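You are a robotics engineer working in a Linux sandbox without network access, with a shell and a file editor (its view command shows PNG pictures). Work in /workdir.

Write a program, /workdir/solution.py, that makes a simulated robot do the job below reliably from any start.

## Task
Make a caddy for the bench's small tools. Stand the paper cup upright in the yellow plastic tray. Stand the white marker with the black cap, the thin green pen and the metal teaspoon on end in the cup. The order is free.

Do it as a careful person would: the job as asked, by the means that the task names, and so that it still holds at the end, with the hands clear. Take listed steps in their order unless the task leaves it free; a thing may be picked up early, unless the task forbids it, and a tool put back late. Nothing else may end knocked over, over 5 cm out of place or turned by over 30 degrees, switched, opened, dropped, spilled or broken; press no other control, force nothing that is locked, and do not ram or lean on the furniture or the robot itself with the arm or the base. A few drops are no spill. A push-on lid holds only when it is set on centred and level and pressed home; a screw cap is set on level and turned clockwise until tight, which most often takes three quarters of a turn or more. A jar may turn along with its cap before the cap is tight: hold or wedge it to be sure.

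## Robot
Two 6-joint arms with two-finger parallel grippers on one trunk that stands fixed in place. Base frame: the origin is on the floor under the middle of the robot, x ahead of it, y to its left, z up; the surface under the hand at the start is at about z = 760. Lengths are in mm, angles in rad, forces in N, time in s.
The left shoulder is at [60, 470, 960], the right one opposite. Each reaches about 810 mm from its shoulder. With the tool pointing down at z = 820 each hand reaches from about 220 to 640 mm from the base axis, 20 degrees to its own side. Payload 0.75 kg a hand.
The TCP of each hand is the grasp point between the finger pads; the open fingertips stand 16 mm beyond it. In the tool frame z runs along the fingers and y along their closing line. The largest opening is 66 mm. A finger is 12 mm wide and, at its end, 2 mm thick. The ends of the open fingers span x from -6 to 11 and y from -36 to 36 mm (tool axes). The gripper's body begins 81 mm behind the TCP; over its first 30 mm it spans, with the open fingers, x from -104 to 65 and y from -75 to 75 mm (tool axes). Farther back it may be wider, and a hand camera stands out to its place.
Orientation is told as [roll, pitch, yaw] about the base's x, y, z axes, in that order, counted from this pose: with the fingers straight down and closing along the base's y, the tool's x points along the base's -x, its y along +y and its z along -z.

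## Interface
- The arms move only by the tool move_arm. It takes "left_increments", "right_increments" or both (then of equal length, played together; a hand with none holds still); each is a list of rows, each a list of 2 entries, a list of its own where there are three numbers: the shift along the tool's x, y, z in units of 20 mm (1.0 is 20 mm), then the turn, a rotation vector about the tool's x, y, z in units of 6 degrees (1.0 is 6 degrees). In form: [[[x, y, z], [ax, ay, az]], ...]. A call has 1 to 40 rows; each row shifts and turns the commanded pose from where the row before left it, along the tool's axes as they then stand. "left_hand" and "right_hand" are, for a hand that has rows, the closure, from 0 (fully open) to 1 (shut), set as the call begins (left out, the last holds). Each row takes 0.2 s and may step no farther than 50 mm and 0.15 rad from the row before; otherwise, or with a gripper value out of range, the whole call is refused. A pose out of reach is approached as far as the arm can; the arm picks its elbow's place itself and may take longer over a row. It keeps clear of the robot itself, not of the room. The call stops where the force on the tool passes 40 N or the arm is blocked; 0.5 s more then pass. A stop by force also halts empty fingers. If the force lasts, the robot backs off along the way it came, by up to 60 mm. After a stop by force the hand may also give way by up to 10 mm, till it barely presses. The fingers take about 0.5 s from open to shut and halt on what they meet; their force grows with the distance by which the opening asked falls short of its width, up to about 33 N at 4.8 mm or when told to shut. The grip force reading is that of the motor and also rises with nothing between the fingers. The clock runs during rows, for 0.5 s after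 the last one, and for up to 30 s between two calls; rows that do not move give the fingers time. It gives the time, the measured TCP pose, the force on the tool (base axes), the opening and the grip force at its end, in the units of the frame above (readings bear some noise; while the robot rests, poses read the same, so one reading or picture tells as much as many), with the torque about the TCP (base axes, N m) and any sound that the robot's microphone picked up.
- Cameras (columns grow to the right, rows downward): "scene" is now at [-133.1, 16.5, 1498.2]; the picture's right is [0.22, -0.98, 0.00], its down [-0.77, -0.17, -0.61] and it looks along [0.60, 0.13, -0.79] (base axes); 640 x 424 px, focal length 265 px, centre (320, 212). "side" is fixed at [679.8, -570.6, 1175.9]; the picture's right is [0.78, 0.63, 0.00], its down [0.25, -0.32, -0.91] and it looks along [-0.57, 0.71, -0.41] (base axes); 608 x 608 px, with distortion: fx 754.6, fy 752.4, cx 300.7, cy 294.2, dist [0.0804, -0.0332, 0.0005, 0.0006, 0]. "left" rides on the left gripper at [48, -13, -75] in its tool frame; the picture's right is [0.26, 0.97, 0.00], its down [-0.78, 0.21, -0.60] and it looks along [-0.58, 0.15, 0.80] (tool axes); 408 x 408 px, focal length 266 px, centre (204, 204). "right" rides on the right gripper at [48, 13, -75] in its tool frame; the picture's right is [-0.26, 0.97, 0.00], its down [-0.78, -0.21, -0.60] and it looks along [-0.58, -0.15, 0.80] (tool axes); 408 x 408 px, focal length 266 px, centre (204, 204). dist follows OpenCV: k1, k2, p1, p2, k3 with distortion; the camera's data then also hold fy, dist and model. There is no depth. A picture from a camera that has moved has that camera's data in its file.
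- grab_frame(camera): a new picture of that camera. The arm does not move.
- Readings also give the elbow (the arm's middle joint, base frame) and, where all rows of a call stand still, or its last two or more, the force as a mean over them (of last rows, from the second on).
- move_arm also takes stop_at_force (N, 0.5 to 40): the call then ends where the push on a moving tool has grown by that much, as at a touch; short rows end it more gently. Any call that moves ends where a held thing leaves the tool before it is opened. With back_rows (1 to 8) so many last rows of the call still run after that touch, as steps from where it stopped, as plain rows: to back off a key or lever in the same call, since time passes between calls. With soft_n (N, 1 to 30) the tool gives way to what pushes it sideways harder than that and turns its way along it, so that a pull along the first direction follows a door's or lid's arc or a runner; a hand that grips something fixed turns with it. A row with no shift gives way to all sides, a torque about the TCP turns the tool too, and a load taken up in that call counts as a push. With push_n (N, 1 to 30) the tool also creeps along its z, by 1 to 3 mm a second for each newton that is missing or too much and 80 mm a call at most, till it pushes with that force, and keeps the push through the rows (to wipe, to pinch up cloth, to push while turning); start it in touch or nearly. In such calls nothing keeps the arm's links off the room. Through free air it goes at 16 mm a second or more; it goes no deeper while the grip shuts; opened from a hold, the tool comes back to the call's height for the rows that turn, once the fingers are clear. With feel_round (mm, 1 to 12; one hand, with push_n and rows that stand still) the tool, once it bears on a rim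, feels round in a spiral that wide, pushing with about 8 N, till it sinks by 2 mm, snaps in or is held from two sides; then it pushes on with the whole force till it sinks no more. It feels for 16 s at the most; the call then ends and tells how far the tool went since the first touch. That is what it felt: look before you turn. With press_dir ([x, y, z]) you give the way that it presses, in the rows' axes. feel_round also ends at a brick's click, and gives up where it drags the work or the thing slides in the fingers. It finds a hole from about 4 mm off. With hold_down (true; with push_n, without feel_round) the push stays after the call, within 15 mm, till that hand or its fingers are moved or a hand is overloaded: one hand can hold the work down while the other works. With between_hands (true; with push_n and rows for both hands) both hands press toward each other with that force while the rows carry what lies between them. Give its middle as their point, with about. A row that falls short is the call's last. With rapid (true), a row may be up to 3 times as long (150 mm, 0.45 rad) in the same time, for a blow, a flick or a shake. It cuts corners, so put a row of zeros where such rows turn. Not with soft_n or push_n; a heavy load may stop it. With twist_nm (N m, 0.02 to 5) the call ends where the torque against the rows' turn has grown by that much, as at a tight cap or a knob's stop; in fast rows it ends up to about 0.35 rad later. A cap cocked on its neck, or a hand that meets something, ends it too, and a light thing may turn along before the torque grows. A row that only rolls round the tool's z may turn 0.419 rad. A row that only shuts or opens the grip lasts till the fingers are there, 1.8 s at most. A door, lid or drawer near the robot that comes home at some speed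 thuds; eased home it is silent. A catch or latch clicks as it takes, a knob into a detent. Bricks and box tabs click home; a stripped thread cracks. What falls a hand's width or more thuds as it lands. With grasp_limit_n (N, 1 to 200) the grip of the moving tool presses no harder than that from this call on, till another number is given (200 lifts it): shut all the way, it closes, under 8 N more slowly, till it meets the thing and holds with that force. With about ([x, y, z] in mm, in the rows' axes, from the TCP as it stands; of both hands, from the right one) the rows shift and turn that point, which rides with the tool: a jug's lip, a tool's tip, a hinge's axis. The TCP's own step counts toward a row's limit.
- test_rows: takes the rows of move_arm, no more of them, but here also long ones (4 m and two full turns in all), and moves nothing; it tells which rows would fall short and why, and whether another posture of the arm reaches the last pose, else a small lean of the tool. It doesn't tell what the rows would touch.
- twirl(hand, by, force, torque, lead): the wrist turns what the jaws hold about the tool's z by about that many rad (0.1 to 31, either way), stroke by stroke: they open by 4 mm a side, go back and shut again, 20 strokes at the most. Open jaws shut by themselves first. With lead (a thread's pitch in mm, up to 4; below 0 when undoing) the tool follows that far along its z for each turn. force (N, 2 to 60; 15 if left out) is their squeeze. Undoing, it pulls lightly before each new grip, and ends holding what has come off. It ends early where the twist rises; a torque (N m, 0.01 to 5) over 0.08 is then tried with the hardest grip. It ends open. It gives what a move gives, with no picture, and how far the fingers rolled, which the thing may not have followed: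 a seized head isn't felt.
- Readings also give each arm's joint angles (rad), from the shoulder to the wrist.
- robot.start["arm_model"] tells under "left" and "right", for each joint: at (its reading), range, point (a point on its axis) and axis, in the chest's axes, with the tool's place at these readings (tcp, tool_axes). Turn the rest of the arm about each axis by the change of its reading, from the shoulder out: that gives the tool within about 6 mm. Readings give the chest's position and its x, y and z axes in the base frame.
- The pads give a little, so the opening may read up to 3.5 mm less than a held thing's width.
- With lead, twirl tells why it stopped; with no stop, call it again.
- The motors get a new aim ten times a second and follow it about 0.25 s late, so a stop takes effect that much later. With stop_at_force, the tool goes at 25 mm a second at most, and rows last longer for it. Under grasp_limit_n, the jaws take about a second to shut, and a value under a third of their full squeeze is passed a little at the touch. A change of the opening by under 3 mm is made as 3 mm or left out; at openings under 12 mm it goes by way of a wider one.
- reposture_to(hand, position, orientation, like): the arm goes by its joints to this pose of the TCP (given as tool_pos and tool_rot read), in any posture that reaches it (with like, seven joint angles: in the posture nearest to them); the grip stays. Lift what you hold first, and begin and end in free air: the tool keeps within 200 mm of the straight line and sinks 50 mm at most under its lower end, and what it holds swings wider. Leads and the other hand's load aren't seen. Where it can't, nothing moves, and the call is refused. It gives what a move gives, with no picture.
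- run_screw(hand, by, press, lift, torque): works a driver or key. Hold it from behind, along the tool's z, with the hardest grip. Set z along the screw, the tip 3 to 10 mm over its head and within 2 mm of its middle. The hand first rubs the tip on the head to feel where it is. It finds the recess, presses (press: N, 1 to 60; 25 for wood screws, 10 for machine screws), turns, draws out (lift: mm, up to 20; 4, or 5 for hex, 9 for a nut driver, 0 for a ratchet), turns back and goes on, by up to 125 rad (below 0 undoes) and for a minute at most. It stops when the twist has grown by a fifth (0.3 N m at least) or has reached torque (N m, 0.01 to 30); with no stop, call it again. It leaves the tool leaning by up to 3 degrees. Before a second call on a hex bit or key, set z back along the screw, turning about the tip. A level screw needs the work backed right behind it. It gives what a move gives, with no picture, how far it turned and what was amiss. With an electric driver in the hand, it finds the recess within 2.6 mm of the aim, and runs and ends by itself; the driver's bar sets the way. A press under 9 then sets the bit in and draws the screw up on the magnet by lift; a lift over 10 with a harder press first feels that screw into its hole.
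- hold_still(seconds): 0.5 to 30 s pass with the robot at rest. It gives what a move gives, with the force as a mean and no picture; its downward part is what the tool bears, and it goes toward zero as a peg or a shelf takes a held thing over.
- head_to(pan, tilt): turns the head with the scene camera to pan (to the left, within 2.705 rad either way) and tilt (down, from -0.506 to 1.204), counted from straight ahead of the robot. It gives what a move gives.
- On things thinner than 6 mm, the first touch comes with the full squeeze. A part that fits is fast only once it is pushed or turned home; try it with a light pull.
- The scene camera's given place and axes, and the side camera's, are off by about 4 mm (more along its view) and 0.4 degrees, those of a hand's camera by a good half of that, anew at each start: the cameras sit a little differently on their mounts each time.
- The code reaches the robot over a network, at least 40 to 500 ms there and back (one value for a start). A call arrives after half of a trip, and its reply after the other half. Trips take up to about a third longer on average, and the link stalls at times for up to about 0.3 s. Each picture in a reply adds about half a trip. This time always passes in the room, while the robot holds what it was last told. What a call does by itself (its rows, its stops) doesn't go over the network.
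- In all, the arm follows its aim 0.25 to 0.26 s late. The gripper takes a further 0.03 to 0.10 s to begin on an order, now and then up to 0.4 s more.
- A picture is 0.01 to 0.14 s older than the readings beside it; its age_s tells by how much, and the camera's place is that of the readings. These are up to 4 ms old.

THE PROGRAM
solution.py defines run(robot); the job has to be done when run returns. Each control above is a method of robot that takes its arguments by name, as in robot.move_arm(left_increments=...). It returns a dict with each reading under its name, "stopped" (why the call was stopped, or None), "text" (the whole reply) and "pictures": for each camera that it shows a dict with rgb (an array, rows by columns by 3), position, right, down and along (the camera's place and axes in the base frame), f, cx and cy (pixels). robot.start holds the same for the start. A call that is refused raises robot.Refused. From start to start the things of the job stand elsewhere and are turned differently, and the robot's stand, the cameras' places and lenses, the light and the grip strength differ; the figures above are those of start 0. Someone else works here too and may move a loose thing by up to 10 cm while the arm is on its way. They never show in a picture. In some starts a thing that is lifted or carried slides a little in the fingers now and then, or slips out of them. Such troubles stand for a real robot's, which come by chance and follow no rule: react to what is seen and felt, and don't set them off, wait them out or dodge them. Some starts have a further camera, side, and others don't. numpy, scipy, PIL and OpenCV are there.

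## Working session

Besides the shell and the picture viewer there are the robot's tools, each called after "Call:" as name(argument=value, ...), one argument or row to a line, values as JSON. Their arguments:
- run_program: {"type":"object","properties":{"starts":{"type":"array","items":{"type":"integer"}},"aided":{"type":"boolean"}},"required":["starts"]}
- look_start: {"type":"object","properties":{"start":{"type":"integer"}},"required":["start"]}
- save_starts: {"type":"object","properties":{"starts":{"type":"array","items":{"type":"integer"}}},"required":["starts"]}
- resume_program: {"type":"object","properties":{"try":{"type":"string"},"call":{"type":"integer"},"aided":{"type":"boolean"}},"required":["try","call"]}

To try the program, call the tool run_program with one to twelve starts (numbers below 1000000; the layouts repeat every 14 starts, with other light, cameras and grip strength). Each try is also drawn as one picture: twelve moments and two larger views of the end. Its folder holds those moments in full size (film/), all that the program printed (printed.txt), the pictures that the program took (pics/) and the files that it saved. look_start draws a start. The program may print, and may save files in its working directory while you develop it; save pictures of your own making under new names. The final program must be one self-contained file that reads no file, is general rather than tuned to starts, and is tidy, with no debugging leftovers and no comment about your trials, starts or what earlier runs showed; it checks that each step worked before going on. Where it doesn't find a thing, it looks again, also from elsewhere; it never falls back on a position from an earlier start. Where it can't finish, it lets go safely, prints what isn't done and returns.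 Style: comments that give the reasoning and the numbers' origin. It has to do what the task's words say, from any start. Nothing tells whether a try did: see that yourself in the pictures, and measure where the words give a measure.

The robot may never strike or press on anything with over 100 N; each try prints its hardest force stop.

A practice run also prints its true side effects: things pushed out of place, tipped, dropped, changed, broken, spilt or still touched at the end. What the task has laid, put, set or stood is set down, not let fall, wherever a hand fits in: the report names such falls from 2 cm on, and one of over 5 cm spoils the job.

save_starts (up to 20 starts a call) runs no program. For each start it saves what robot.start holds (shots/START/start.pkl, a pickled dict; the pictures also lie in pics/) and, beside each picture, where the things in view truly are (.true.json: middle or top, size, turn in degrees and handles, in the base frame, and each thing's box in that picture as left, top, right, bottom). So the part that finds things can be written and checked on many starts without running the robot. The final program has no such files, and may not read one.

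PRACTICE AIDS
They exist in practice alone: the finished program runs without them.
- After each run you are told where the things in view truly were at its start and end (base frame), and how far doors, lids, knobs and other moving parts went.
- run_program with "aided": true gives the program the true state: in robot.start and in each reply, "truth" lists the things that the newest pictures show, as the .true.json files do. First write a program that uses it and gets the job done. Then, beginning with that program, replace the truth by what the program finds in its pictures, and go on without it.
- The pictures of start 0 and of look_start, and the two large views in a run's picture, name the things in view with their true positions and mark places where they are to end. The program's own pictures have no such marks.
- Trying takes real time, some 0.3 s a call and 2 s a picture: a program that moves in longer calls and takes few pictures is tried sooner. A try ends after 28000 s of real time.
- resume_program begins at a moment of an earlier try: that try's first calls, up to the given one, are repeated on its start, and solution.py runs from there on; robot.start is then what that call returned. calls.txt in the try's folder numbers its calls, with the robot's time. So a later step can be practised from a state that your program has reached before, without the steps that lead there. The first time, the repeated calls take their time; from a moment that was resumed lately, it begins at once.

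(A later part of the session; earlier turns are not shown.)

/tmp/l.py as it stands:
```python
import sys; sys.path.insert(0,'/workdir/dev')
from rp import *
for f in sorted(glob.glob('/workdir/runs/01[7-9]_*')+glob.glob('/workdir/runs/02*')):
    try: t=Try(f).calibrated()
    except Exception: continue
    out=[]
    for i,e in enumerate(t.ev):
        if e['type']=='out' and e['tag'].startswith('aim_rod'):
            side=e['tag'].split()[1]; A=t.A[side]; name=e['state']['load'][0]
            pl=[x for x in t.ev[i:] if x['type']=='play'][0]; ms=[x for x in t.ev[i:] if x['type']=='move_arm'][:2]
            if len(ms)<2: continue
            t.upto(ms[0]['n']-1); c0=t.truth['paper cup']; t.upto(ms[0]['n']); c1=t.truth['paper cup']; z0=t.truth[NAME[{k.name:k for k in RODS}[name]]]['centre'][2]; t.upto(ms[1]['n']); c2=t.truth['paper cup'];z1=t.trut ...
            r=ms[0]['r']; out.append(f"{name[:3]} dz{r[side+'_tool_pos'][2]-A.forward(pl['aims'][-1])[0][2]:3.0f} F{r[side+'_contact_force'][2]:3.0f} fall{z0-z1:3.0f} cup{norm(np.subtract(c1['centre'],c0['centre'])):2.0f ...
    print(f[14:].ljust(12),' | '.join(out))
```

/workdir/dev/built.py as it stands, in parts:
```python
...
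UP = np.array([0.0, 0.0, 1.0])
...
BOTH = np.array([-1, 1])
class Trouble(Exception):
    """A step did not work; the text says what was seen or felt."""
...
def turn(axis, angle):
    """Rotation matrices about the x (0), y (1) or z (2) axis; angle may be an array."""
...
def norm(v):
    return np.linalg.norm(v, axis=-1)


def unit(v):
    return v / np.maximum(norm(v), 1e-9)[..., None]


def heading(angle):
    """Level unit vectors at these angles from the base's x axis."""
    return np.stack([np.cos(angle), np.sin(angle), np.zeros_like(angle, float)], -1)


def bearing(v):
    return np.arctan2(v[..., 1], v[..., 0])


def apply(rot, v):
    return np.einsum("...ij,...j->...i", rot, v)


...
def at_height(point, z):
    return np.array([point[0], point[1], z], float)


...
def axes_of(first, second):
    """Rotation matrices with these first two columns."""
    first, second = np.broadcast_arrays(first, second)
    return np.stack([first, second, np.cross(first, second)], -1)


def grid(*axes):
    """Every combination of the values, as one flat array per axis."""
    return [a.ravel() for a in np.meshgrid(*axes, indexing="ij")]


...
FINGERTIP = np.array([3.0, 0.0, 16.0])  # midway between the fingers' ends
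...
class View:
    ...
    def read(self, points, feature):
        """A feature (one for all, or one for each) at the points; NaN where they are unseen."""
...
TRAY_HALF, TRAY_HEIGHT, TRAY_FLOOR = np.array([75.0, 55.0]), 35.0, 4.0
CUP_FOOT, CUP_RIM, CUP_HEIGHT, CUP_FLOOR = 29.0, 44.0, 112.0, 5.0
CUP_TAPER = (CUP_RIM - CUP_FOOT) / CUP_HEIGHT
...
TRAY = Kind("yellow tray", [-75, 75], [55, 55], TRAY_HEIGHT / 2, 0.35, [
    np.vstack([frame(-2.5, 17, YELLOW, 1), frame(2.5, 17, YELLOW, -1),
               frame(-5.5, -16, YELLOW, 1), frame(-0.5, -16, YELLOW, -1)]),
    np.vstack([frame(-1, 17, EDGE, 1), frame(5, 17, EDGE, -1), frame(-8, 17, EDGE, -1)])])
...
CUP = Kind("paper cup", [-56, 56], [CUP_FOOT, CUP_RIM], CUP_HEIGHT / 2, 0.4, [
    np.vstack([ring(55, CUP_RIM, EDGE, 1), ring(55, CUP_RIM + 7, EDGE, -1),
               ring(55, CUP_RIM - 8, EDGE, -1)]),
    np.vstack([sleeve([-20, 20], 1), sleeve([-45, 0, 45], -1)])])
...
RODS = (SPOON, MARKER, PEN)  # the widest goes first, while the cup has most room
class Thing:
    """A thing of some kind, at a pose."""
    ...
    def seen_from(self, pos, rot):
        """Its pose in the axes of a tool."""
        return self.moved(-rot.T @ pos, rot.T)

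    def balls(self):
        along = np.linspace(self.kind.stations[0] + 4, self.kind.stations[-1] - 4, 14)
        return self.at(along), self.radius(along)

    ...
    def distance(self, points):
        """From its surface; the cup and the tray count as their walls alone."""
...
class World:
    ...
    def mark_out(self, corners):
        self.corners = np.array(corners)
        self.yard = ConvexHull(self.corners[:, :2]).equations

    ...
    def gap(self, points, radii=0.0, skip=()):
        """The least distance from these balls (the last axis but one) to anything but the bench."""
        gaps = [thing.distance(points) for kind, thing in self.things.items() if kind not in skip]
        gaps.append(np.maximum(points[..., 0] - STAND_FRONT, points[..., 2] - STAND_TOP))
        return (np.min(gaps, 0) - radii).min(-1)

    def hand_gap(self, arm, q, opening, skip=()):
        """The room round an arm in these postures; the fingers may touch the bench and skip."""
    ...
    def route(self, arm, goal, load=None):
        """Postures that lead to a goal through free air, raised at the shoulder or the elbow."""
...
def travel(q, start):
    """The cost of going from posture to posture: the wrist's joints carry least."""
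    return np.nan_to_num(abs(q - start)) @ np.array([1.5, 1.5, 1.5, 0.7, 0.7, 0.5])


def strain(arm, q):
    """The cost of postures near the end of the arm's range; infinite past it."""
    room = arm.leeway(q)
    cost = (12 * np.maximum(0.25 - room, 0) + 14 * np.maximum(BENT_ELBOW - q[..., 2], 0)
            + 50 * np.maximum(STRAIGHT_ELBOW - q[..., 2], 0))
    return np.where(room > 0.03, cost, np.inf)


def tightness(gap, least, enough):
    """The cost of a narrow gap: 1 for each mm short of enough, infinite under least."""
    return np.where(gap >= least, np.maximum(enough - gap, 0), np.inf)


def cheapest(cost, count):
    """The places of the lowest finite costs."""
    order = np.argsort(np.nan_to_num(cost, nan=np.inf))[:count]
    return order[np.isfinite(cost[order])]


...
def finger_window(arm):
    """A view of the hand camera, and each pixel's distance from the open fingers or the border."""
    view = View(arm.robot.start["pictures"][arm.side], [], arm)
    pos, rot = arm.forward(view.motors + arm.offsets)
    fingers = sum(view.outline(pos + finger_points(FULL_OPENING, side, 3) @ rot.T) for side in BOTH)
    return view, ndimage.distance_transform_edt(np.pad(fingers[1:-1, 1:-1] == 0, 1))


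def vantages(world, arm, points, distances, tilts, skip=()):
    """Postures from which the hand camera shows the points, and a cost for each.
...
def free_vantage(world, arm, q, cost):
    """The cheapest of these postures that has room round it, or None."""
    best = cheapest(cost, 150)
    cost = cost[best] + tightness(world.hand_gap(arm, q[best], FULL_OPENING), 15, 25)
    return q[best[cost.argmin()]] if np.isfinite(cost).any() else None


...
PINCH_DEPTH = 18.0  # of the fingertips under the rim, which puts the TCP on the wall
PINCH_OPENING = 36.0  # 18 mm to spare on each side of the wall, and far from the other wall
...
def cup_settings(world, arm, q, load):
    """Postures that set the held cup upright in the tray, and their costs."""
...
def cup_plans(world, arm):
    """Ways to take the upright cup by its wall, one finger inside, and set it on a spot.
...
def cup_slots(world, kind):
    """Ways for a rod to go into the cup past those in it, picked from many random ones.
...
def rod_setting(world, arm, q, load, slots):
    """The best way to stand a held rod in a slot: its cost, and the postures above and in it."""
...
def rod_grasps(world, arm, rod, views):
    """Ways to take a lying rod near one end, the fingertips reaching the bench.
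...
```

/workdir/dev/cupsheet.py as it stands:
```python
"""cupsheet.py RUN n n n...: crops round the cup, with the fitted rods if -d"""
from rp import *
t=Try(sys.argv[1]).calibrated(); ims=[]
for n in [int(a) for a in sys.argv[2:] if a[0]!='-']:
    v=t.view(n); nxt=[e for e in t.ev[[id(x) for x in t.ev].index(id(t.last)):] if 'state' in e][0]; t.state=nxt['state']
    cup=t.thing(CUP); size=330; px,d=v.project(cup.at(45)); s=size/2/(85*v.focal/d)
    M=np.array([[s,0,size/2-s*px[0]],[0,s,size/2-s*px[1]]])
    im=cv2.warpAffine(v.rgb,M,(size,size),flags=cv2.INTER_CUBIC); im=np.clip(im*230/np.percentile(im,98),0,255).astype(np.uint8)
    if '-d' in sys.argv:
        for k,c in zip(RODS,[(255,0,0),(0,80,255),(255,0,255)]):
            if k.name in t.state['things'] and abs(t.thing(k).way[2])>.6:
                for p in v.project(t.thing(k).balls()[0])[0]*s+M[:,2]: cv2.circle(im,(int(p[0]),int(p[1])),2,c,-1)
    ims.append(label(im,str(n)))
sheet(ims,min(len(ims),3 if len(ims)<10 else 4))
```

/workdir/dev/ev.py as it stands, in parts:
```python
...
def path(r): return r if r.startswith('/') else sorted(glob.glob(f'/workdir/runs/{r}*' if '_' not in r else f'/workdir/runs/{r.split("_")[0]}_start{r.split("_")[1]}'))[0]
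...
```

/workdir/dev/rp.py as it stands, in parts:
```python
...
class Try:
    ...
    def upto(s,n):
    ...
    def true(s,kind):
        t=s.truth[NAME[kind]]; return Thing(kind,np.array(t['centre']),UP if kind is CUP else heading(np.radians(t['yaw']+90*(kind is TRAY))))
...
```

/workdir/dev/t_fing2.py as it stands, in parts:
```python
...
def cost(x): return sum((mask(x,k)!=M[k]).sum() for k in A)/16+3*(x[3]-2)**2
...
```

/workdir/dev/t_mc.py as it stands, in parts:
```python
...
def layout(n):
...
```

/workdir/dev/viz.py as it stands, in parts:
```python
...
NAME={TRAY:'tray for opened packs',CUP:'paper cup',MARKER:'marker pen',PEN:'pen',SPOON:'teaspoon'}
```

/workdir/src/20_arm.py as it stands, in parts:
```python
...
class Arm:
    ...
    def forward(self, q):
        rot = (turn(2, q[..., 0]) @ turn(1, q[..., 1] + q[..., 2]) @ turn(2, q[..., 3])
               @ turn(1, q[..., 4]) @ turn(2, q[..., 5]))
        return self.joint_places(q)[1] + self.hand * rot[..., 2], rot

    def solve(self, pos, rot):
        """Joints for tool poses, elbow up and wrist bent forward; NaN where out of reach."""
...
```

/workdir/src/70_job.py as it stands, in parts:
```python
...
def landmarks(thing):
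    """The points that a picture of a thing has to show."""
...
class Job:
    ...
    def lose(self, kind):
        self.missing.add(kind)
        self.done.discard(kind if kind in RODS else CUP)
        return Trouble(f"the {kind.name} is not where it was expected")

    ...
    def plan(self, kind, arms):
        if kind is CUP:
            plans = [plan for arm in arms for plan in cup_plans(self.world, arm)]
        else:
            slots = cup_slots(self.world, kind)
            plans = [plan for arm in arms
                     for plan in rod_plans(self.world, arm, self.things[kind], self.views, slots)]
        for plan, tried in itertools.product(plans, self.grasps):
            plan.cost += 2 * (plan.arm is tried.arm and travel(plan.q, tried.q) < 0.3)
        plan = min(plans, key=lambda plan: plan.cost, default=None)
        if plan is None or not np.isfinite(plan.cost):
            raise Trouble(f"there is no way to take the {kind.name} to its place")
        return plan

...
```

View /workdir/v/a.png

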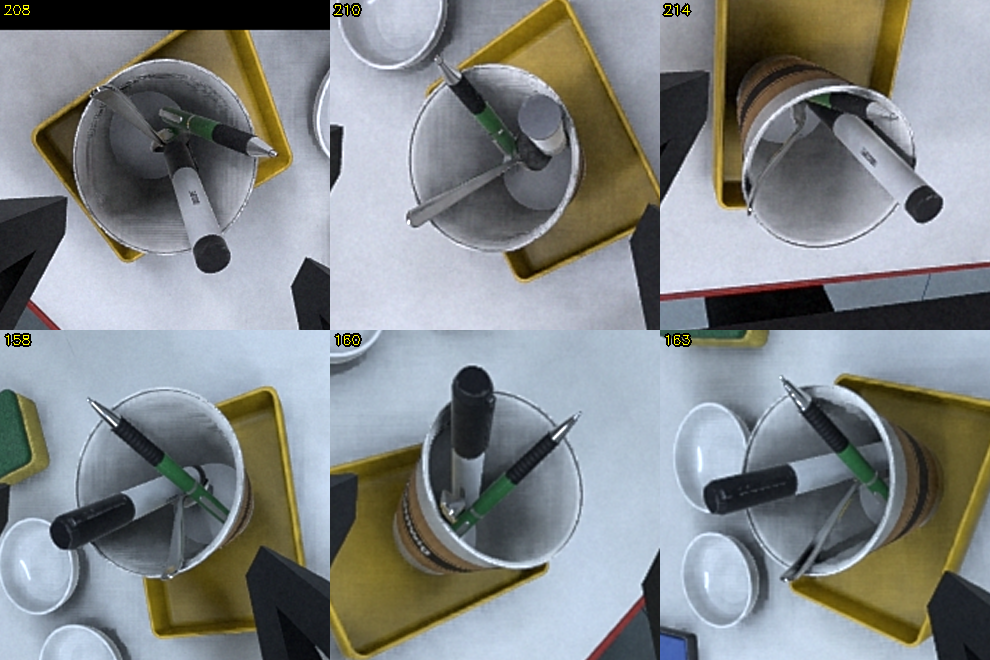

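Call:
run_program(
  starts=[49,50,51,52,53,54,55],
  aided=true,
)

```text
start 49: the program ran to its end; ended at 404 s after 165 calls; force stops 0; side effects: none; picture: runs/027_start49/film.png
truly, at the start (base frame, mm): paper cup middle [351.0, 117.0, 816.0], turned 97.0 degrees; tester tray top [380.0, 250.0, 764.0], turned -90.0 degrees; marker pen middle [319.0, 468.0, 769.0], turned -4.0 degrees; paper cup top [351.0, 117.0, 765.0], turned 97.0 degrees; pen middle [353.0, 521.0, 765.0], turned 6.0 degrees; teaspoon middle [245.0, 82.0, 767.0], turned -115.0 degrees; stock card middle [520.0, 490.0, 760.0], turned -87.0 degrees; tray for opened packs middle [380.0, 250.0, 777.0], turned -90.0 degrees; tasting dish middle [520.0, 300.0, 775.0], turned -90.0 degrees; sponge middle [520.0, 80.0, 776.0]; ink pad middle [650.0, 420.0, 768.0], turned -90.0 degrees; microfibre cloth middle [529.0, -149.0, 773.0], its own corners [[539.0, -80.0, 763.0], [608.0, -176.0, 774.0], [535.0, -263.0, 778.0], [415.0, -102.0, 763.0]], 56% lying open; tasting dish middle [520.0, 200.0, 775.0], turned -90.0 degrees; rubber stamp middle [650.0, 555.0, 799.0], turned -90.0 degrees
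truly, at the end (base frame, mm): paper cup middle [380.0, 247.0, 820.0], turned 179.0 degrees; marker pen middle [373.0, 220.0, 843.0], turned -95.0 degrees; paper cup top [380.0, 247.0, 769.0], turned 179.0 degrees; pen middle [362.0, 238.0, 834.0], turned -103.0 degrees; teaspoon middle [384.0, 259.0, 831.0], turned -105.0 degrees
truly, parts that move: relish carton front flap turns from 0 (shut) to 150 (open) degrees: -0 at the start, -0 to -0 on the way, -0 at the end; clear key slides from 0 (shut) to 3 (open) mm: -0 at the start, -0 to -0 on the way, -0 at the end; print key slides from 0 (shut) to 3 (open) mm: -0 at the start, -0 to -0 on the way, -0 at the end; check scale tare button slides from 0 (shut) to 2 (open) mm: -0 at the start, -0 to -0 on the way, -0 at the end; label printer hood turns from 0 (shut) to 100 (open) degrees: -0 at the start, -0 to -0 on the way, -0 at the end
cpu 38

start 50: the program ran to its end; ended at 426 s after 176 calls; force stops 0; side effects: none; picture: runs/027_start50/film.png
truly, at the start (base frame, mm): paper cup middle [445.0, 16.0, 816.0], turned -92.0 degrees; tester tray top [415.0, 204.0, 764.0], turned 116.0 degrees; marker pen middle [455.0, 382.0, 769.0], turned -158.0 degrees; paper cup top [445.0, 16.0, 765.0], turned -92.0 degrees; pen middle [414.0, 316.0, 765.0], turned -177.0 degrees; teaspoon middle [310.0, 46.0, 767.0], turned 8.0 degrees; tray for opened packs middle [415.0, 204.0, 777.0], turned 116.0 degrees; sponge middle [570.0, 30.0, 776.0]; tasting dish middle [570.0, 150.0, 775.0], turned -90.0 degrees; stock card middle [570.0, 440.0, 760.0], turned -87.0 degrees; microfibre cloth middle [579.0, -199.0, 773.0], its own corners [[589.0, -130.0, 763.0], [658.0, -226.0, 774.0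], [585.0, -313.0, 778.0], [465.0, -152.0, 763.0]], 56% lying open; tasting dish middle [570.0, 250.0, 775.0], turned -90.0 degrees; ink pad middle [700.0, 370.0, 768.0], turned -90.0 degrees; rubber stamp middle [700.0, 505.0, 799.0], turned -90.0 degrees
truly, at the end (base frame, mm): paper cup middle [419.0, 206.0, 820.0], turned 9.0 degrees; tester tray top [415.0, 204.0, 764.0], turned 116.0 degrees; marker pen middle [406.0, 202.0, 833.0], turned 61.0 degrees; paper cup top [419.0, 206.0, 769.0], turned 9.0 degrees; pen middle [422.0, 192.0, 831.0], turned -116.0 degrees; teaspoon middle [410.0, 188.0, 835.0], turned 64.0 degrees
truly, parts that move: relish carton front flap turns from 0 (shut) to 150 (open) degrees: -0 at the start, -0 to -0 on the way, -0 at the end; relish carton back flap turns from 0 (shut) to 150 (open) degrees: -0 at the start, -0 to -0 on the way, -0 at the end; clear key slides from 0 (shut) to 3 (open) mm: -0 at the start, -0 to -0 on the way, -0 at the end; spray bottle trigger turns from 0 (shut) to 20 (open) degrees: -0 at the start, -0 to -0 on the way, -0 at the end; right stock cupboard door turns from 0 (shut) to 108 (open) degrees: 0 at the start, 0 to 0 on the way, 0 at the end; left stock cupboard door turns from 0 (shut) to 108 (open) degrees: 0 at the start, 0 to 0 on the way, 0 at the end
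cpu 38

start 51: the program ran to its end; ended at 510 s after 245 calls; force stops 0; side effects: none; picture: runs/027_start51/film.png
truly, at the start (base frame, mm): paper cup middle [425.0, -35.0, 816.0], turned 15.0 degrees; tester tray top [394.0, 223.0, 764.0], turned -110.0 degrees; marker pen middle [396.0, 412.0, 769.0], turned 3.0 degrees; paper cup top [425.0, -35.0, 765.0], turned 15.0 degrees; pen middle [334.0, 479.0, 765.0], turned 18.0 degrees; teaspoon middle [290.0, -1.0, 767.0], turned 116.0 degrees; tray for opened packs middle [394.0, 223.0, 777.0], turned -110.0 degrees; stock card middle [570.0, 440.0, 760.0], turned -87.0 degrees; tasting dish middle [570.0, 250.0, 775.0], turned -90.0 degrees; ink pad middle [700.0, 370.0, 768.0], turned -90.0 degrees; rubber stamp middle [700.0, 505.0, 799.0], turned -90.0 degrees; tasting dish middle [570.0, 150.0, 775.0], turned -90.0 degrees
truly, at the end (base frame, mm): paper cup middle [391.0, 222.0, 820.0], turned 126.0 degrees; tester tray top [394.0, 223.0, 764.0], turned -110.0 degrees; marker pen middle [387.0, 219.0, 836.0], turned -95.0 degrees; paper cup top [391.0, 222.0, 769.0], turned 126.0 degrees; pen middle [420.0, 229.0, 839.0], turned 7.0 degrees; teaspoon middle [380.0, 204.0, 835.0], turned 42.0 degrees
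truly, parts that move: clear key slides from 0 (shut) to 3 (open) mm: -0 at the start, -0 to -0 on the way, -0 at the end; print key slides from 0 (shut) to 3 (open) mm: -0 at the start, -0 to -0 on the way, -0 at the end; relish carton front flap turns from 0 (shut) to 150 (open) degrees: -0 at the start, -0 to -0 on the way, -0 at the end; spray bottle trigger turns from 0 (shut) to 20 (open) degrees: -0 at the start, -0 to -0 on the way, -0 at the end; right stock cupboard door turns from 0 (shut) to 108 (open) degrees: 0 at the start, 0 to 0 on the way, 0 at the end; left stock cupboard door turns from 0 (shut) to 108 (open) degrees: 0 at the start, 0 to 0 on the way, 0 at the end; label printer hood turns from 0 (shut) to 100 (open) degrees: -0 at the start, -0 to -0 on the way, -0 at the end
the teaspoon has been moved
the teaspoon is not where it was expected
stopped in row 12 (left hand): the held thing left the tool
cpu 47

start 52: the program ran to its end; ended at 356 s after 146 calls; force stops 0; side effects: none; picture: runs/027_start52/film.png
truly, at the start (base frame, mm): paper cup middle [665.0, 493.0, 816.0], turned -125.0 degrees; tester tray top [587.0, 587.0, 764.0], turned -45.0 degrees; marker pen middle [529.0, 759.0, 769.0], turned -135.0 degrees; paper cup top [665.0, 493.0, 765.0], turned -125.0 degrees; pen middle [460.0, 627.0, 765.0], turned 85.0 degrees; teaspoon middle [675.0, 295.0, 767.0], turned -42.0 degrees; tray for opened packs middle [587.0, 587.0, 777.0], turned -45.0 degrees
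truly, at the end (base frame, mm): paper cup middle [590.0, 582.0, 820.0], turned -69.0 degrees; tester tray top [587.0, 587.0, 764.0], turned -45.0 degrees; marker pen middle [599.0, 576.0, 833.0], turned -54.0 degrees; paper cup top [590.0, 582.0, 769.0], turned -69.0 degrees; pen middle [614.0, 581.0, 835.0], turned -55.0 degrees; teaspoon middle [595.0, 561.0, 835.0], turned 111.0 degrees
truly, parts that move: relish carton front flap turns from 0 (shut) to 150 (open) degrees: -0 at the start, -0 to -0 on the way, -0 at the end; check scale tare button slides from 0 (shut) to 2 (open) mm: -0 at the start, -0 to -0 on the way, -0 at the end; right stock cupboard door turns from 0 (shut) to 108 (open) degrees: 0 at the start, 0 to 0 on the way, 0 at the end; clear key slides from 0 (shut) to 3 (open) mm: -0 at the start, -0 to -0 on the way, -0 at the end; left stock cupboard door turns from 0 (shut) to 108 (open) degrees: 0 at the start, 0 to 0 on the way, 0 at the end
cpu 28

start 53: the program ran to its end; ended at 411 s after 180 calls; force stops 0; side effects: none; picture: runs/027_start53/film.png
truly, at the start (base frame, mm): paper cup middle [386.0, 60.0, 816.0], turned -98.0 degrees; tester tray top [375.0, 213.0, 764.0], turned -179.0 degrees; marker pen middle [422.0, 395.0, 769.0], turned -96.0 degrees; paper cup top [386.0, 60.0, 765.0], turned -98.0 degrees; pen middle [361.0, 504.0, 765.0], turned 95.0 degrees; teaspoon middle [287.0, -32.0, 767.0], turned -83.0 degrees; sponge middle [520.0, 80.0, 776.0]; tray for opened packs middle [375.0, 213.0, 777.0], turned -179.0 degrees; microfibre cloth middle [529.0, -149.0, 773.0], its own corners [[539.0, -80.0, 763.0], [608.0, -176.0, 774.0], [535.0, -263.0, 778.0], [415.0, -102.0, 763.0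]], 56% lying open; stock card middle [520.0, 490.0, 760.0], turned -87.0 degrees; tasting dish middle [520.0, 200.0, 775.0], turned -90.0 degrees; tasting dish middle [520.0, 300.0, 775.0], turned -90.0 degrees; ink pad middle [650.0, 420.0, 768.0], turned -90.0 degrees; rubber stamp middle [650.0, 555.0, 799.0], turned -90.0 degrees; relish carton front flap middle [772.0, 115.0, 909.0], turned to -0.0 degrees (shut 0.0, open 150.0)
truly, at the end (base frame, mm): paper cup middle [372.0, 215.0, 820.0], turned -131.0 degrees; tester tray top [375.0, 213.0, 764.0], turned -179.0 degrees; marker pen middle [352.0, 215.0, 836.0], turned -125.0 degrees; paper cup top [372.0, 215.0, 769.0], turned -131.0 degrees; pen middle [372.0, 234.0, 838.0], turned -149.0 degrees; teaspoon middle [381.0, 232.0, 834.0], turned -98.0 degrees
truly, parts that move: relish carton front flap turns from 0 (shut) to 150 (open) degrees: -0 at the start, -0 to -0 on the way, -0 at the end; relish carton right flap turns from 0 (shut) to 150 (open) degrees: -0 at the start, -0 to -0 on the way, -0 at the end; spray bottle trigger turns from 0 (shut) to 20 (open) degrees: -0 at the start, -0 to -0 on the way, -0 at the end; right stock cupboard door turns from 0 (shut) to 108 (open) degrees: 0 at the start, 0 to 0 on the way, 0 at the end; left stock cupboard door turns from 0 (shut) to 108 (open) degrees: 0 at the start, 0 to 0 on the way, 0 at the end
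cpu 37

start 54: the program ran to its end; ended at 485 s after 211 calls; force stops 0; side effects: none; picture: runs/027_start54/film.png
truly, at the start (base frame, mm): paper cup middle [272.0, -92.0, 816.0], turned -89.0 degrees; tester tray top [329.0, 45.0, 764.0], turned -93.0 degrees; marker pen middle [428.0, 252.0, 769.0], turned -79.0 degrees; paper cup top [272.0, -92.0, 765.0], turned -89.0 degrees; pen middle [343.0, 191.0, 765.0], turned -97.0 degrees; teaspoon middle [325.0, -199.0, 767.0], turned 152.0 degrees; tray for opened packs middle [329.0, 45.0, 777.0], turned -93.0 degrees; sponge middle [520.0, -120.0, 776.0]; tasting dish middle [520.0, 0.0, 775.0], turned -90.0 degrees; tasting dish middle [520.0, 100.0, 775.0], turned -90.0 degrees; microfibre cloth middle [529.0, -349.0, 773.0], its own corners [[539.0, -280.0, 763.0], [608.0, -376.0, 774.0], [535.0, -463.0, 778.0], [415.0, -302.0, 763.0]], 56% lying open; relish carton front flap middle [772.0, -85.0, 909.0], turned to -0.0 degrees (shut 0.0, open 150.0)
truly, at the end (base frame, mm): paper cup middle [331.0, 43.0, 820.0], turned -92.0 degrees; tester tray top [329.0, 45.0, 764.0], turned -93.0 degrees; marker pen middle [319.0, 29.0, 836.0], turned -136.0 degrees; paper cup top [331.0, 43.0, 769.0], turned -92.0 degrees; pen middle [347.0, 61.0, 837.0], turned -95.0 degrees; teaspoon middle [322.0, 64.0, 835.0], turned -56.0 degrees; mint dip lid middle [537.0, 842.0, 858.0], turned -58.0 degrees; mint dip jar middle [537.0, 842.0, 814.0], turned -58.0 degrees
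truly, parts that move: relish carton front flap turns from 0 (shut) to 150 (open) degrees: -0 at the start, -0 to -0 on the way, -0 at the end; clear key slides from 0 (shut) to 3 (open) mm: -0 at the start, -0 to -0 on the way, -0 at the end; check scale tare button slides from 0 (shut) to 2 (open) mm: -0 at the start, -0 to -0 on the way, -0 at the end; print key slides from 0 (shut) to 3 (open) mm: -0 at the start, -0 to -0 on the way, -0 at the end; power switch slides from 0 (shut) to 10 (open) mm: 10 at the start, 10 to 10 on the way, 10 at the end; right stock cupboard door turns from 0 (shut) to 108 (open) degrees: 0 at the start, 0 to 0 on the way, 0 at the end
stopped in row 8 (left hand): the held thing left the tool
cpu 44

start 55: the program ran to its end; ended at 437 s after 190 calls; force stops 0; side effects: none; picture: runs/027_start55/film.png
truly, at the start (base frame, mm): paper cup middle [441.0, -196.0, 816.0], turned 34.0 degrees; tester tray top [430.0, 0.0, 764.0], turned -90.0 degrees; marker pen middle [498.0, 182.0, 769.0], turned 90.0 degrees; paper cup top [441.0, -196.0, 765.0], turned 34.0 degrees; pen middle [312.0, 232.0, 765.0], turned 27.0 degrees; teaspoon middle [304.0, -67.0, 767.0], turned 81.0 degrees; sponge middle [570.0, -170.0, 776.0]; tray for opened packs middle [430.0, 0.0, 777.0], turned -90.0 degrees; tasting dish middle [570.0, -50.0, 775.0], turned -90.0 degrees; microfibre cloth middle [579.0, -399.0, 773.0], its own corners [[589.0, -330.0, 763.0], [658.0, -426.0, 774.0], [585.0, -513.0, 778.0], [465.0, -352.0, 763.0]], 56% lying open; tasting dish middle [570.0, 50.0, 775.0], turned -90.0 degrees; stock card middle [570.0, 240.0, 760.0], turned -87.0 degrees
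truly, at the end (base frame, mm): paper cup middle [430.0, 0.0, 820.0], turned 48.0 degrees; tester tray top [430.0, 0.0, 764.0], turned -90.0 degrees; marker pen middle [444.0, -19.0, 837.0], turned -79.0 degrees; paper cup top [430.0, 0.0, 769.0], turned 48.0 degrees; pen middle [413.0, -17.0, 836.0], turned -130.0 degrees; teaspoon middle [418.0, 21.0, 836.0], turned -51.0 degrees
truly, parts that move: relish carton front flap turns from 0 (shut) to 150 (open) degrees: -0 at the start, -0 to -0 on the way, -0 at the end; relish carton left flap turns from 0 (shut) to 150 (open) degrees: -0 at the start, -0 to -0 on the way, -0 at the end; clear key slides from 0 (shut) to 3 (open) mm: -0 at the start, -0 to -0 on the way, -0 at the end; print key slides from 0 (shut) to 3 (open) mm: -0 at the start, -0 to -0 on the way, -0 at the end; right stock cupboard door turns from 0 (shut) to 108 (open) degrees: 0 at the start, 0 to 0 on the way, 0 at the end; relish carton back flap turns from 0 (shut) to 150 (open) degrees: -0 at the start, -0 to -0 on the way, -0 at the end; left stock cupboard door turns from 0 (shut) to 108 (open) degrees: 0 at the start, 0 to 0 on the way, 0 at the end; check scale tare button slides from 0 (shut) to 2 (open) mm: -0 at the start, -0 to -0 on the way, -0 at the end
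the teaspoon has been moved
cpu 39
```

```bash
cd /workdir/dev; sed -i "s#glob.glob('/workdir/runs/01\[7-9\]_\*')+glob.glob('/workdir/runs/02\*')#glob.glob('/workdir/runs/'+sys.argv[1])#" /tmp/l.py; cp /tmp/l.py t_down.py; OMP_NUM_THREADS=1 python t_down.py '02[67]*'; python t_aim.py '02[67]*' | tail -45; python cupsheet.py 027_49 $(python -c "
from rp import *
print(*Try('027_49').pics[-3:])")
```

```text
026_start42  tea dz -7 F  5 fall  7 cup 0 t0,0 | mar dz  6 F 10 fall -2 cup 9 t0,1 | pen dz  4 F  6 fall  4 cup 0 t0,0
026_start43  tea dz-12 F  6 fall  9 cup 0 t0,0 | mar dz -2 F  4 fall  6 cup 1 t0,0 | pen dz -4 F  6 fall 10 cup 0 t0,0
026_start44  tea dz -5 F  5 fall  5 cup 0 t0,0 | mar dz-10 F  6 fall  7 cup 0 t0,0 | pen dz  8 F 12 fall 25 cup 1 t1,2
026_start45  tea dz-13 F  8 fall  1 cup 0 t0,0 | mar dz -4 F  5 fall  6 cup 0 t0,0 | pen dz  1 F  8 fall  9 cup 0 t0,0
026_start46  tea dz-12 F  5 fall  5 cup 0 t0,0 | mar dz  1 F  4 fall 10 cup 0 t0,0 | pen dz  0 F  5 fall  6 cup 0 t0,0
026_start47  tea dz -2 F  6 fall  2 cup 0 t0,0 | mar dz  2 F  6 fall  5 cup 0 t0,0 | pen dz 13 F 12 fall 11 cup 0 t0,0
026_start48  tea dz -4 F  5 fall  6 cup 0 t0,0 | mar dz -2 F  5 fall  9 cup 0 t0,0 | pen dz -1 F  6 fall  7 cup 0 t0,0
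027_start49  tea dz  1 F  5 fall  8 cup 0 t0,0 | mar dz  1 F  6 fall  7 cup 0 t0,0 | pen dz  5 F 12 fall 13 cup 4 t1,1
027_start50  tea dz -2 F  4 fall  9 cup 0 t0,0 | mar dz -0 F  8 fall  7 cup 1 t0,0 | pen dz -3 F  5 fall  8 cup 1 t0,0
027_start51  tea dz -5 F  5 fall  8 cup 0 t0,0 | mar dz -2 F  5 fall  9 cup 0 t0,0 | pen dz  3 F  7 fall  6 cup 0 t0,0
027_start52  tea dz -5 F  6 fall  9 cup 0 t0,0 | mar dz -3 F  4 fall  9 cup 0 t0,0 | pen dz -7 F  4 fall  7 cup 8 t0,0
027_start53  tea dz -2 F  6 fall  8 cup 0 t0,0 | mar dz -1 F  6 fall  9 cup 0 t0,0 | pen dz  1 F  5 fall 10 cup 0 t0,0
027_start54  tea dz -4 F  4 fall 13 cup 0 t0,0 | mar dz -4 F  5 fall  4 cup 0 t0,0 | pen dz  3 F  6 fall  3 cup 0 t0,0
027_start55  tea dz -5 F  5 fall  6 cup 0 t0,0 | mar dz-10 F  4 fall  6 cup 0 t0,0 | pen dz -3 F  4 fall  9 cup 0 t0,0
026_start42 200 l pen swing true -0.1 seen -0.0 s 0.89 side -1.3 foot err bel 1 seen 1 [-0. -1.  1.]
026_start43 107 r tea swing true 0.2 seen 0.1 s 0.59 side -0.2 foot err bel 1 seen 2 [-0. -2.  2.]
026_start43 145 l mar swing true -0.4 seen 0.0 s 0.78 side -2.5 foot err bel 5 seen 5 [-5.  0. -0.]
026_start43 176 l pen swing true -1.2 seen 0.2 s 0.80 side 0.1 foot err bel 3 seen 3 [-1. -3. -0.]
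026_start44 82 r tea swing true -0.7 seen 0.0 s 0.71 side -0.1 foot err bel 5 seen 5 [ 5.  2. -1.]
026_start44 121 l mar swing true -1.0 seen -3.1 s 0.77 side -0.2 foot err bel 5 seen 4 [-4.  2.  2.]
026_start44 151 l pen swing true -2.0 seen -0.8 s 0.80 side 0.2 foot err bel 5 seen 3 [-1. -3. -0.]
026_start45 99 r tea swing true -0.7 seen -1.8 s 0.75 side -0.0 foot err bel 2 seen 4 [-2. -3. -1.]
026_start45 138 l mar swing true 0.4 seen 3.5 s 0.77 side -1.7 foot err bel 4 seen 7 [-6. -3. -0.]
026_start45 190 l pen swing true 0.5 seen -0.0 s 0.88 side 0.1 foot err bel 3 seen 3 [ 3.  1. -1.]
026_start46 117 r tea swing true -2.7 seen -0.2 s 0.50 side -0.3 foot err bel 0 seen 0 [ 0. -0. -2.]
026_start46 193 l mar swing true -0.4 seen -0.9 s 0.76 side 1.3 foot err bel 2 seen 2 [ 1. -1.  5.]
026_start46 225 l pen swing true 0.9 seen 0.5 s 0.79 side -1.7 foot err bel 2 seen 3 [-0. -2. -0.]
026_start47 114 r tea swing true -2.6 seen -2.9 s 0.56 side 7.3 foot err bel 10 seen 6 [-6.  1. -8.]
026_start47 182 l mar swing true -0.8 seen -1.7 s 0.61 side 0.7 foot err bel 2 seen 2 [2. 1. 1.]
026_start47 213 l pen swing true -1.5 seen 1.7 s 0.67 side 5.4 foot err bel 7 seen 7 [ 4. -6. -3.]
026_start48 90 l tea swing true -0.1 seen 2.4 s 0.65 side 0.3 foot err bel 1 seen 5 [-2. -4.  1.]
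026_start48 121 l mar swing true -1.5 seen -0.1 s 0.84 side 1.2 foot err bel 2 seen 1 [-1. -1.  1.]
026_start48 153 l pen swing true -0.7 seen 1.1 s 0.72 side -1.4 foot err bel 3 seen 4 [-3. -2. -1.]
027_start49 89 l tea swing true 1.4 seen -0.0 s 0.74 side -0.1 foot err bel 3 seen 3 [ 0.  3. -0.]
027_start49 120 l mar swing true -0.5 seen -1.0 s 0.72 side -0.1 foot err bel 2 seen 3 [-1.  3.  4.]
027_start49 151 l pen swing true -0.8 seen 1.4 s 0.74 side -1.9 foot err bel 6 seen 7 [-7. -2.  1.]
027_start50 92 l tea swing true 0.2 seen 0.5 s 0.65 side 0.1 foot err bel 0 seen 1 [-1. -1. -0.]
027_start50 126 l mar swing true -0.3 seen 0.2 s 0.82 side -0.2 foot err bel 2 seen 2 [-2. -2. -2.]
027_start50 163 l pen swing true 1.0 seen 0.7 s 0.81 side -0.3 foot err bel 3 seen 3 [-3. -2. -1.]
027_start51 129 l tea swing true -3.2 seen 3.8 s 0.70 side 1.9 foot err bel 8 seen 14 [ -1. -14.   1.]
027_start51 131 l tea swing true -4.1 seen -0.4 s 0.72 side 1.2 foot err bel 11 seen 10 [  1. -10.   1.]
027_start51 165 l mar swing true 0.1 seen 0.3 s 0.72 side 0.2 foot err bel 2 seen 2 [-2. -1.  5.]
027_start51 231 l pen swing true -0.1 seen 1.6 s 0.81 side 2.8 foot err bel 4 seen 6 [ 3. -5.  0.]
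027_start52 68 l tea swing true -2.9 seen -1.3 s 0.40 side -0.5 foot err bel 6 seen 4 [ 4. -2.  2.]
027_start52 99 l mar swing true -0.2 seen 1.2 s 0.71 side 0.1 foot err bel 3 seen 4 [0. 4. 4.]
027_start52 129 l pen swing true -6.2 seen -4.5 s 0.79 side 6.1 foot err bel 15 seen 10 [ 8.  6. -1.]
027_start52 132 l pen swing true -1.6 seen -0.0 s 0.84 side 2.0 foot err bel 5 seen 5 [ 4.  3. -1.]
027_start53 90 l tea swing true 0.1 seen 0.3 s 0.59 side 0.6 foot err bel 2 seen 3 [-2.  2.  2.]
027_start53 124 l mar swing true 7.4 seen 10.6 s 0.49 side -1.8 foot err bel 26 seen 5 [-2. -4.  4.]
027_start53 127 l mar swing true 3.5 seen 2.2 s 0.61 side -1.9 foot err bel 13 seen 8 [-4. -7.  5.]
027_start53 165 l pen swing true 2.1 seen 1.1 s 0.84 side 4.8 foot err bel 6 seen 5 [ 5. -1.  3.]
027_start54 87 r tea swing true -7.3 seen -4.4 s 0.40 side -1.1 foot err bel 12 seen 4 [3. 3. 4.]
027_start54 91 r tea swing true -1.4 seen -0.7 s 0.48 side -0.1 foot err bel 1 seen 1 [ 1. -0.  5.]
027_start54 136 l mar swing true -1.6 seen 5.9 s 0.57 side -0.7 foot err bel 4 seen 14 [-12.  -7.  -0.]
027_start54 138 l mar swing true -6.1 seen -0.0 s 0.55 side 2.8 foot err bel 11 seen 11 [-8. -9.  1.]
027_start54 197 l pen swing true 0.3 seen 1.5 s 0.84 side -0.2 foot err bel 2 seen 1 [-0.  1. -4.]
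027_start55 100 r tea swing true 5.3 seen 2.2 s 0.47 side -1.8 foot err bel 11 seen 7 [-5.  4. -2.]
027_start55 141 l mar swing true 2.3 seen 1.6 s 0.78 side -0.6 foot err bel 5 seen 2 [ 1. -2.  3.]
027_start55 176 l pen swing true -0.8 seen -1.1 s 0.87 side -0.2 foot err bel 0 seen 2 [0. 2. 1.]
```

View /workdir/v/a.png

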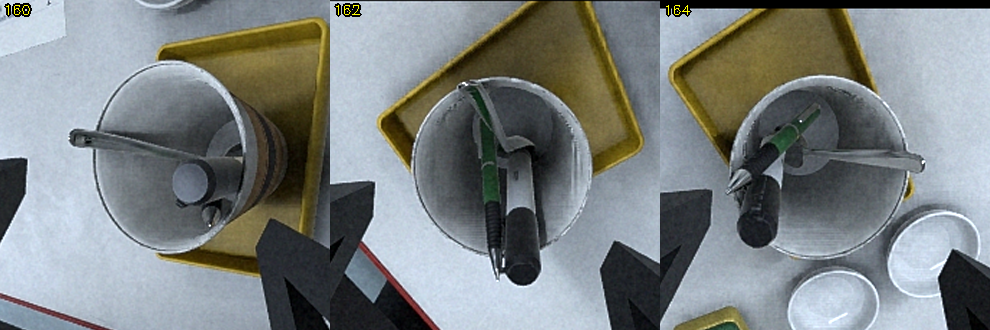

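```bash
cd /workdir/dev; cat > t_slips.py <<'EOF'
from rp import *
K={k.name:k for k in NAME}
for f in sorted(glob.glob('/workdir/runs/'+sys.argv[1])):
    try: t=Try(f)
    except Exception: continue
    load=None
    for i,e in enumerate(t.ev):
        if 'state' in e: load=e['state'].get('load')
        if e['type']=='move_arm' and e['r']['stopped'] and 'left the tool' in e['r']['stopped'] and load:
            k=K[load[0]]; s='left' if 'left_increments' in e['args'] else 'right'
            t.upto(e['n']-1); a=t.true(k); t.upto(e['n']+8); b=t.true(k); tr=t.true(TRAY)
            print(f[14:].ljust(12),k.name[:3],e['r']['stopped'][11:17],'of',e['args'][s+'_increments'],'tcp z',e['r'][s+'_tool_pos'][2],'from',a.middle,'to',b.middle,'moved',norm((a.middle-b.middle)[:2]).round(),'gap to tray',tr.distance(b.balls()[0]).min().round(),'was',tr.distance(a.balls()[0]*[1,1,0]+[0,0,767]).min().round())
EOF
OMP_NUM_THREADS=1 python t_slips.py '0[12]*'
```

```text
013_start10  tea row 6  of 23 tcp z 917.9 from [673. 295. 819.] to [634. 357. 767.] moved 73.0 gap to tray 75.0 was 146.0
013_start5   mar row 8  of 8 tcp z 831.8 from [451. 326. 769.] to [443. 328. 769.] moved 8.0 gap to tray 87.0 was 89.0
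013_start8   pen row 6  of 8 tcp z 816.2 from [414. 318. 765.] to [412. 319. 765.] moved 2.0 gap to tray 28.0 was 25.0
013_start9   pen row 8  of 8 tcp z 833.3 from [334. 478. 765.] to [351. 481. 764.] moved 17.0 gap to tray 131.0 was 123.0
014_start11  tea row 8  of 8 tcp z 832.3 from [259. -94. 767.] to [267. -85. 767.] moved 12.0 gap to tray 156.0 was 164.0
014_start11  pen row 8  of 8 tcp z 831.9 from [358. 504. 765.] to [364. 499. 764.] moved 8.0 gap to tray 144.0 was 150.0
022_start36  tea row 8  of 8 tcp z 832.8 from [310.  46. 767.] to [300.  43. 767.] moved 10.0 gap to tray 55.0 was 55.0
023_start1   pen row 8  of 8 tcp z 838.7 from [352. 403. 766.] to [352. 392. 766.] moved 11.0 gap to tray 46.0 was 53.0
025_start11  tea row 3  of 8 tcp z 798.7 from [273. -37. 768.] to [265. -41. 767.] moved 9.0 gap to tray 113.0 was 109.0
025_start9   mar row 5  of 31 tcp z 916.8 from [397. 414. 826.] to [453. 421. 770.] moved 56.0 gap to tray 127.0 was 101.0
026_start42  mar row 6  of 8 tcp z 821.2 from [370. 139. 769.] to [366. 137. 769.] moved 4.0 gap to tray 28.0 was 32.0
026_start46  mar row 8  of 8 tcp z 830.6 from [414. 191. 769.] to [405. 227. 769.] moved 37.0 gap to tray 70.0 was 32.0
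026_start47  mar row 8  of 8 tcp z 834.7 from [452. 327. 769.] to [433. 328. 769.] moved 19.0 gap to tray 87.0 was 92.0
027_start51  pen row 12 of 32 tcp z 930.8 from [338. 478. 821.] to [456. 385. 766.] moved 150.0 gap to tray 85.0 was 124.0
027_start54  pen row 8  of 8 tcp z 829.2 from [345. 191. 765.] to [347. 197. 766.] moved 6.0 gap to tray 31.0 was 25.0
```

```bash
cd /workdir; python - <<'EOF'
p='src/70_job.py'; s=open(p).read()
s=s.replace('''        if plan is None or not np.isfinite(plan.cost):
            raise''','''        if plan is None or not np.isfinite(plan.cost):
            self.lose(kind)  # it may lie otherwise than it seemed
            raise''')
open(p,'w').write(s)
EOF
cd dev; cat > t_syn.py <<'EOF'
"""synthetic layouts: plans, vantages and routes"""
from t_mc import *
def one(seed):
    n=seed%14; A,w=layout(n); V=finger_window(A[0])[0]; rng=np.random.default_rng(seed)
    st=pickle.load(open(f'/workdir/shots/{n}/start.pkl','rb')); T={}
    for f in glob.glob(f'/workdir/shots/{n}/pics/*.true.json')+glob.glob(f'/workdir/shots/{n+14}/pics/*.true.json'):
        for t in json.load(open(f))['things']:
            if t['name']=='paper cup' and 'centre' in t: w.things[CUP]=Thing(CUP,np.array(t['centre']),UP)
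    base=dict(w.things)
    while True:
        th={k:Thing(k,t.middle+rng.normal(size=3)*[25,30,0],UP if k is CUP else heading(rng.uniform(0,7))) for k,t in base.items()}; w.things=th; ok=True
        for k,t in th.items():
            if k is TRAY: ok&=landmarks(t)[:,0].min()>215; continue
            m,r=t.balls(); loc=(m-th[TRAY].middle)@turn(2,bearing(th[TRAY].way))
            ok&=w.gap(m,r,(k,))>20 and (m[:,0]-r).min()>215 and not (abs(loc[:,:2])<TRAY_HALF+10).all(1).any()
        if ok: break
    w.mark_out([a.shoulder for a in A]+[t.middle for t in th.values()]); out=[]
    for a in A: a.reading=dict(a.reading,**{a.side+'_opening':66})
    def at(arm,q): arm.read_joints=lambda:q
    def look(arm,pts,**k):
        q,c=vantages(w,arm,pts,k.get('d',(190,230,280)),k.get('t',(0,10,20,32)),k.get('skip',())); q=free_vantage(w,arm,q,c+travel(q,arm.joints))
        if q is None: raise Trouble('no vantage')
        w.route(arm,q); at(arm,q)
    for kind in (CUP,*RODS):
        for a in A: at(a,a.parked)
        try:
            if kind is CUP: P=[p for a in A for p in cup_plans(w,a)]
            else:
                slots=cup_slots(w,kind); P=[]
                for a in A:
                    for p in sorted(rod_grasps(w,a,th[kind],[V]),key=lambda p:p.cost)[:8]:
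                        p.cost+=rod_setting(w,a,p.q,th[kind].seen_from(*a.forward(p.q)),slots)[0]; P.append(p)
            p=min(P,key=lambda p:p.cost,default=None)
            if p is None or not np.isfinite(p.cost): raise Trouble('no plan')
            a=p.arm; look(a,landmarks(th[TRAY])); look(a,landmarks(th[kind]),skip=(kind,),t=(22,32) if kind is CUP else (0,10,20,32))
            pos,rot=a.forward(p.q); h=a.solve(pos-p.way_in,rot); w.route(a,h); at(a,h)
            if kind is not CUP:
                load=th[kind].seen_from(pos,rot); c,ab,ins=rod_setting(w,a,h,load,slots); w.route(a,ab,load)
            if p.cost>35: out.append(f'{kind.name} cost {p.cost:.0f}')
        except Trouble as e: out.append(f'{kind.name} {e} {th[kind].middle[:2].round()} yaw {np.degrees(bearing(th[kind].way)):.0f} tray {th[TRAY].middle[:2].round()}')
        if kind is CUP: th[CUP]=Thing(CUP,at_height(th[TRAY].middle,820),UP)
        else: del th[kind]
    return seed,n,out
if __name__=='__main__':
    with mp.Pool(2) as p:
        for r in p.imap(one,range(int(sys.argv[1]),int(sys.argv[2]))):
            if r[2]: print(*r,flush=True)
EOF
time OMP_NUM_THREADS=1 timeout 560 python t_syn.py 0 280
```

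```text
6 6 ['teaspoon cost 50']
10 10 ['teaspoon no plan [646. 245.] yaw 174 tray [576. 543.]']
24 10 ['teaspoon no plan [684. 266.] yaw 71 tray [621. 597.]']
66 10 ['teaspoon no plan [702. 290.] yaw -172 tray [601. 571.]']
76 6 ['teaspoon no plan [ 329. -158.] yaw 15 tray [474. 219.]']
80 10 ['teaspoon no plan [750. 324.] yaw -79 tray [594. 595.]']
108 10 ['marker cost 54']
113 1 ['teaspoon no plan [254. -81.] yaw 84 tray [438. 242.]']
118 6 ['teaspoon no plan [ 316. -108.] yaw 173 tray [480. 226.]']
122 10 ['teaspoon cost 60']
136 10 ['teaspoon no plan [694. 321.] yaw -155 tray [559. 532.]']
143 3 ['teaspoon cost 38']
164 10 ['teaspoon no plan [671. 324.] yaw 136 tray [621. 607.]']
184 2 ['paper cup no plan [ 550. -188.] yaw 0 tray [544.  28.]']
192 10 ['teaspoon cost 51']
real	9m20.102s
user	2m28.011s
sys	0m19.587s
```

```bash
pkill -f t_syn.py; cd /workdir/dev; cp -r ../src /tmp/src_v027; cat > /tmp/o.py <<'EOF'
import sys; sys.path.insert(0,'/workdir/dev')
from t_mc import *
A,w=layout(2); arm=A[1]
for ty in (-10,28,60,90,120):
    w.things[TRAY]=Thing(TRAY,np.array([544,ty,777.5]),heading(0.3)); cup=w.things[CUP]=Thing(CUP,np.array([550,-188,816.]),UP)
    P=cup_plans(w,arm); c=min(p.cost for p in P)
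    side, flip, pitch = grid(np.arange(24) * np.pi / 12, BOTH, np.radians([-40, -20, 0, 20, 40]))
    out = heading(side)
    down, normal = -unit(UP + CUP_TAPER * out), unit(out - CUP_TAPER * UP) * flip[:, None]
    rot = axes_of(np.cross(normal, down), normal) @ turn(1, pitch)
    pos = cup.at(CUP_HEIGHT / 2) + out * (CUP_RIM - 1) + down * PINCH_DEPTH - apply(rot, FINGERTIP)
    q = arm.solve(pos, rot); cost=strain(arm,q); t0=time.time()
    T=[(cost[k]+cup_settings(w,arm,q[k],cup.seen_from(pos[k],rot[k]))[1].min()+tightness(w.hand_gap(arm, q[k], PINCH_OPENING, (CUP,)), 5, 15),np.degrees(pitch[k])) for k in cheapest(cost,999)]
    print(ty,norm((w.things[TRAY].middle-arm.shoulder)[:2]).round(),c,len(T),min(T),time.time()-t0)
EOF
OMP_NUM_THREADS=1 timeout 200 python /tmp/o.py
```

```text
-10 668.0 13.365738131596457 130 (np.float64(0.988724632998526), np.float64(40.0)) 0.18761897087097168
28 695.0 30.573084445653414 130 (np.float64(2.542535417669144), np.float64(40.0)) 0.19372820854187012
60 718.0 inf 130 (np.float64(7.497948745637406), np.float64(40.0)) 0.19775915145874023
90 740.0 inf 130 (np.float64(13.420761887037116), np.float64(40.0)) 0.21989083290100098
120 763.0 inf 130 (np.float64(49.33578546234149), np.float64(40.0)) 0.26909542083740234
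```

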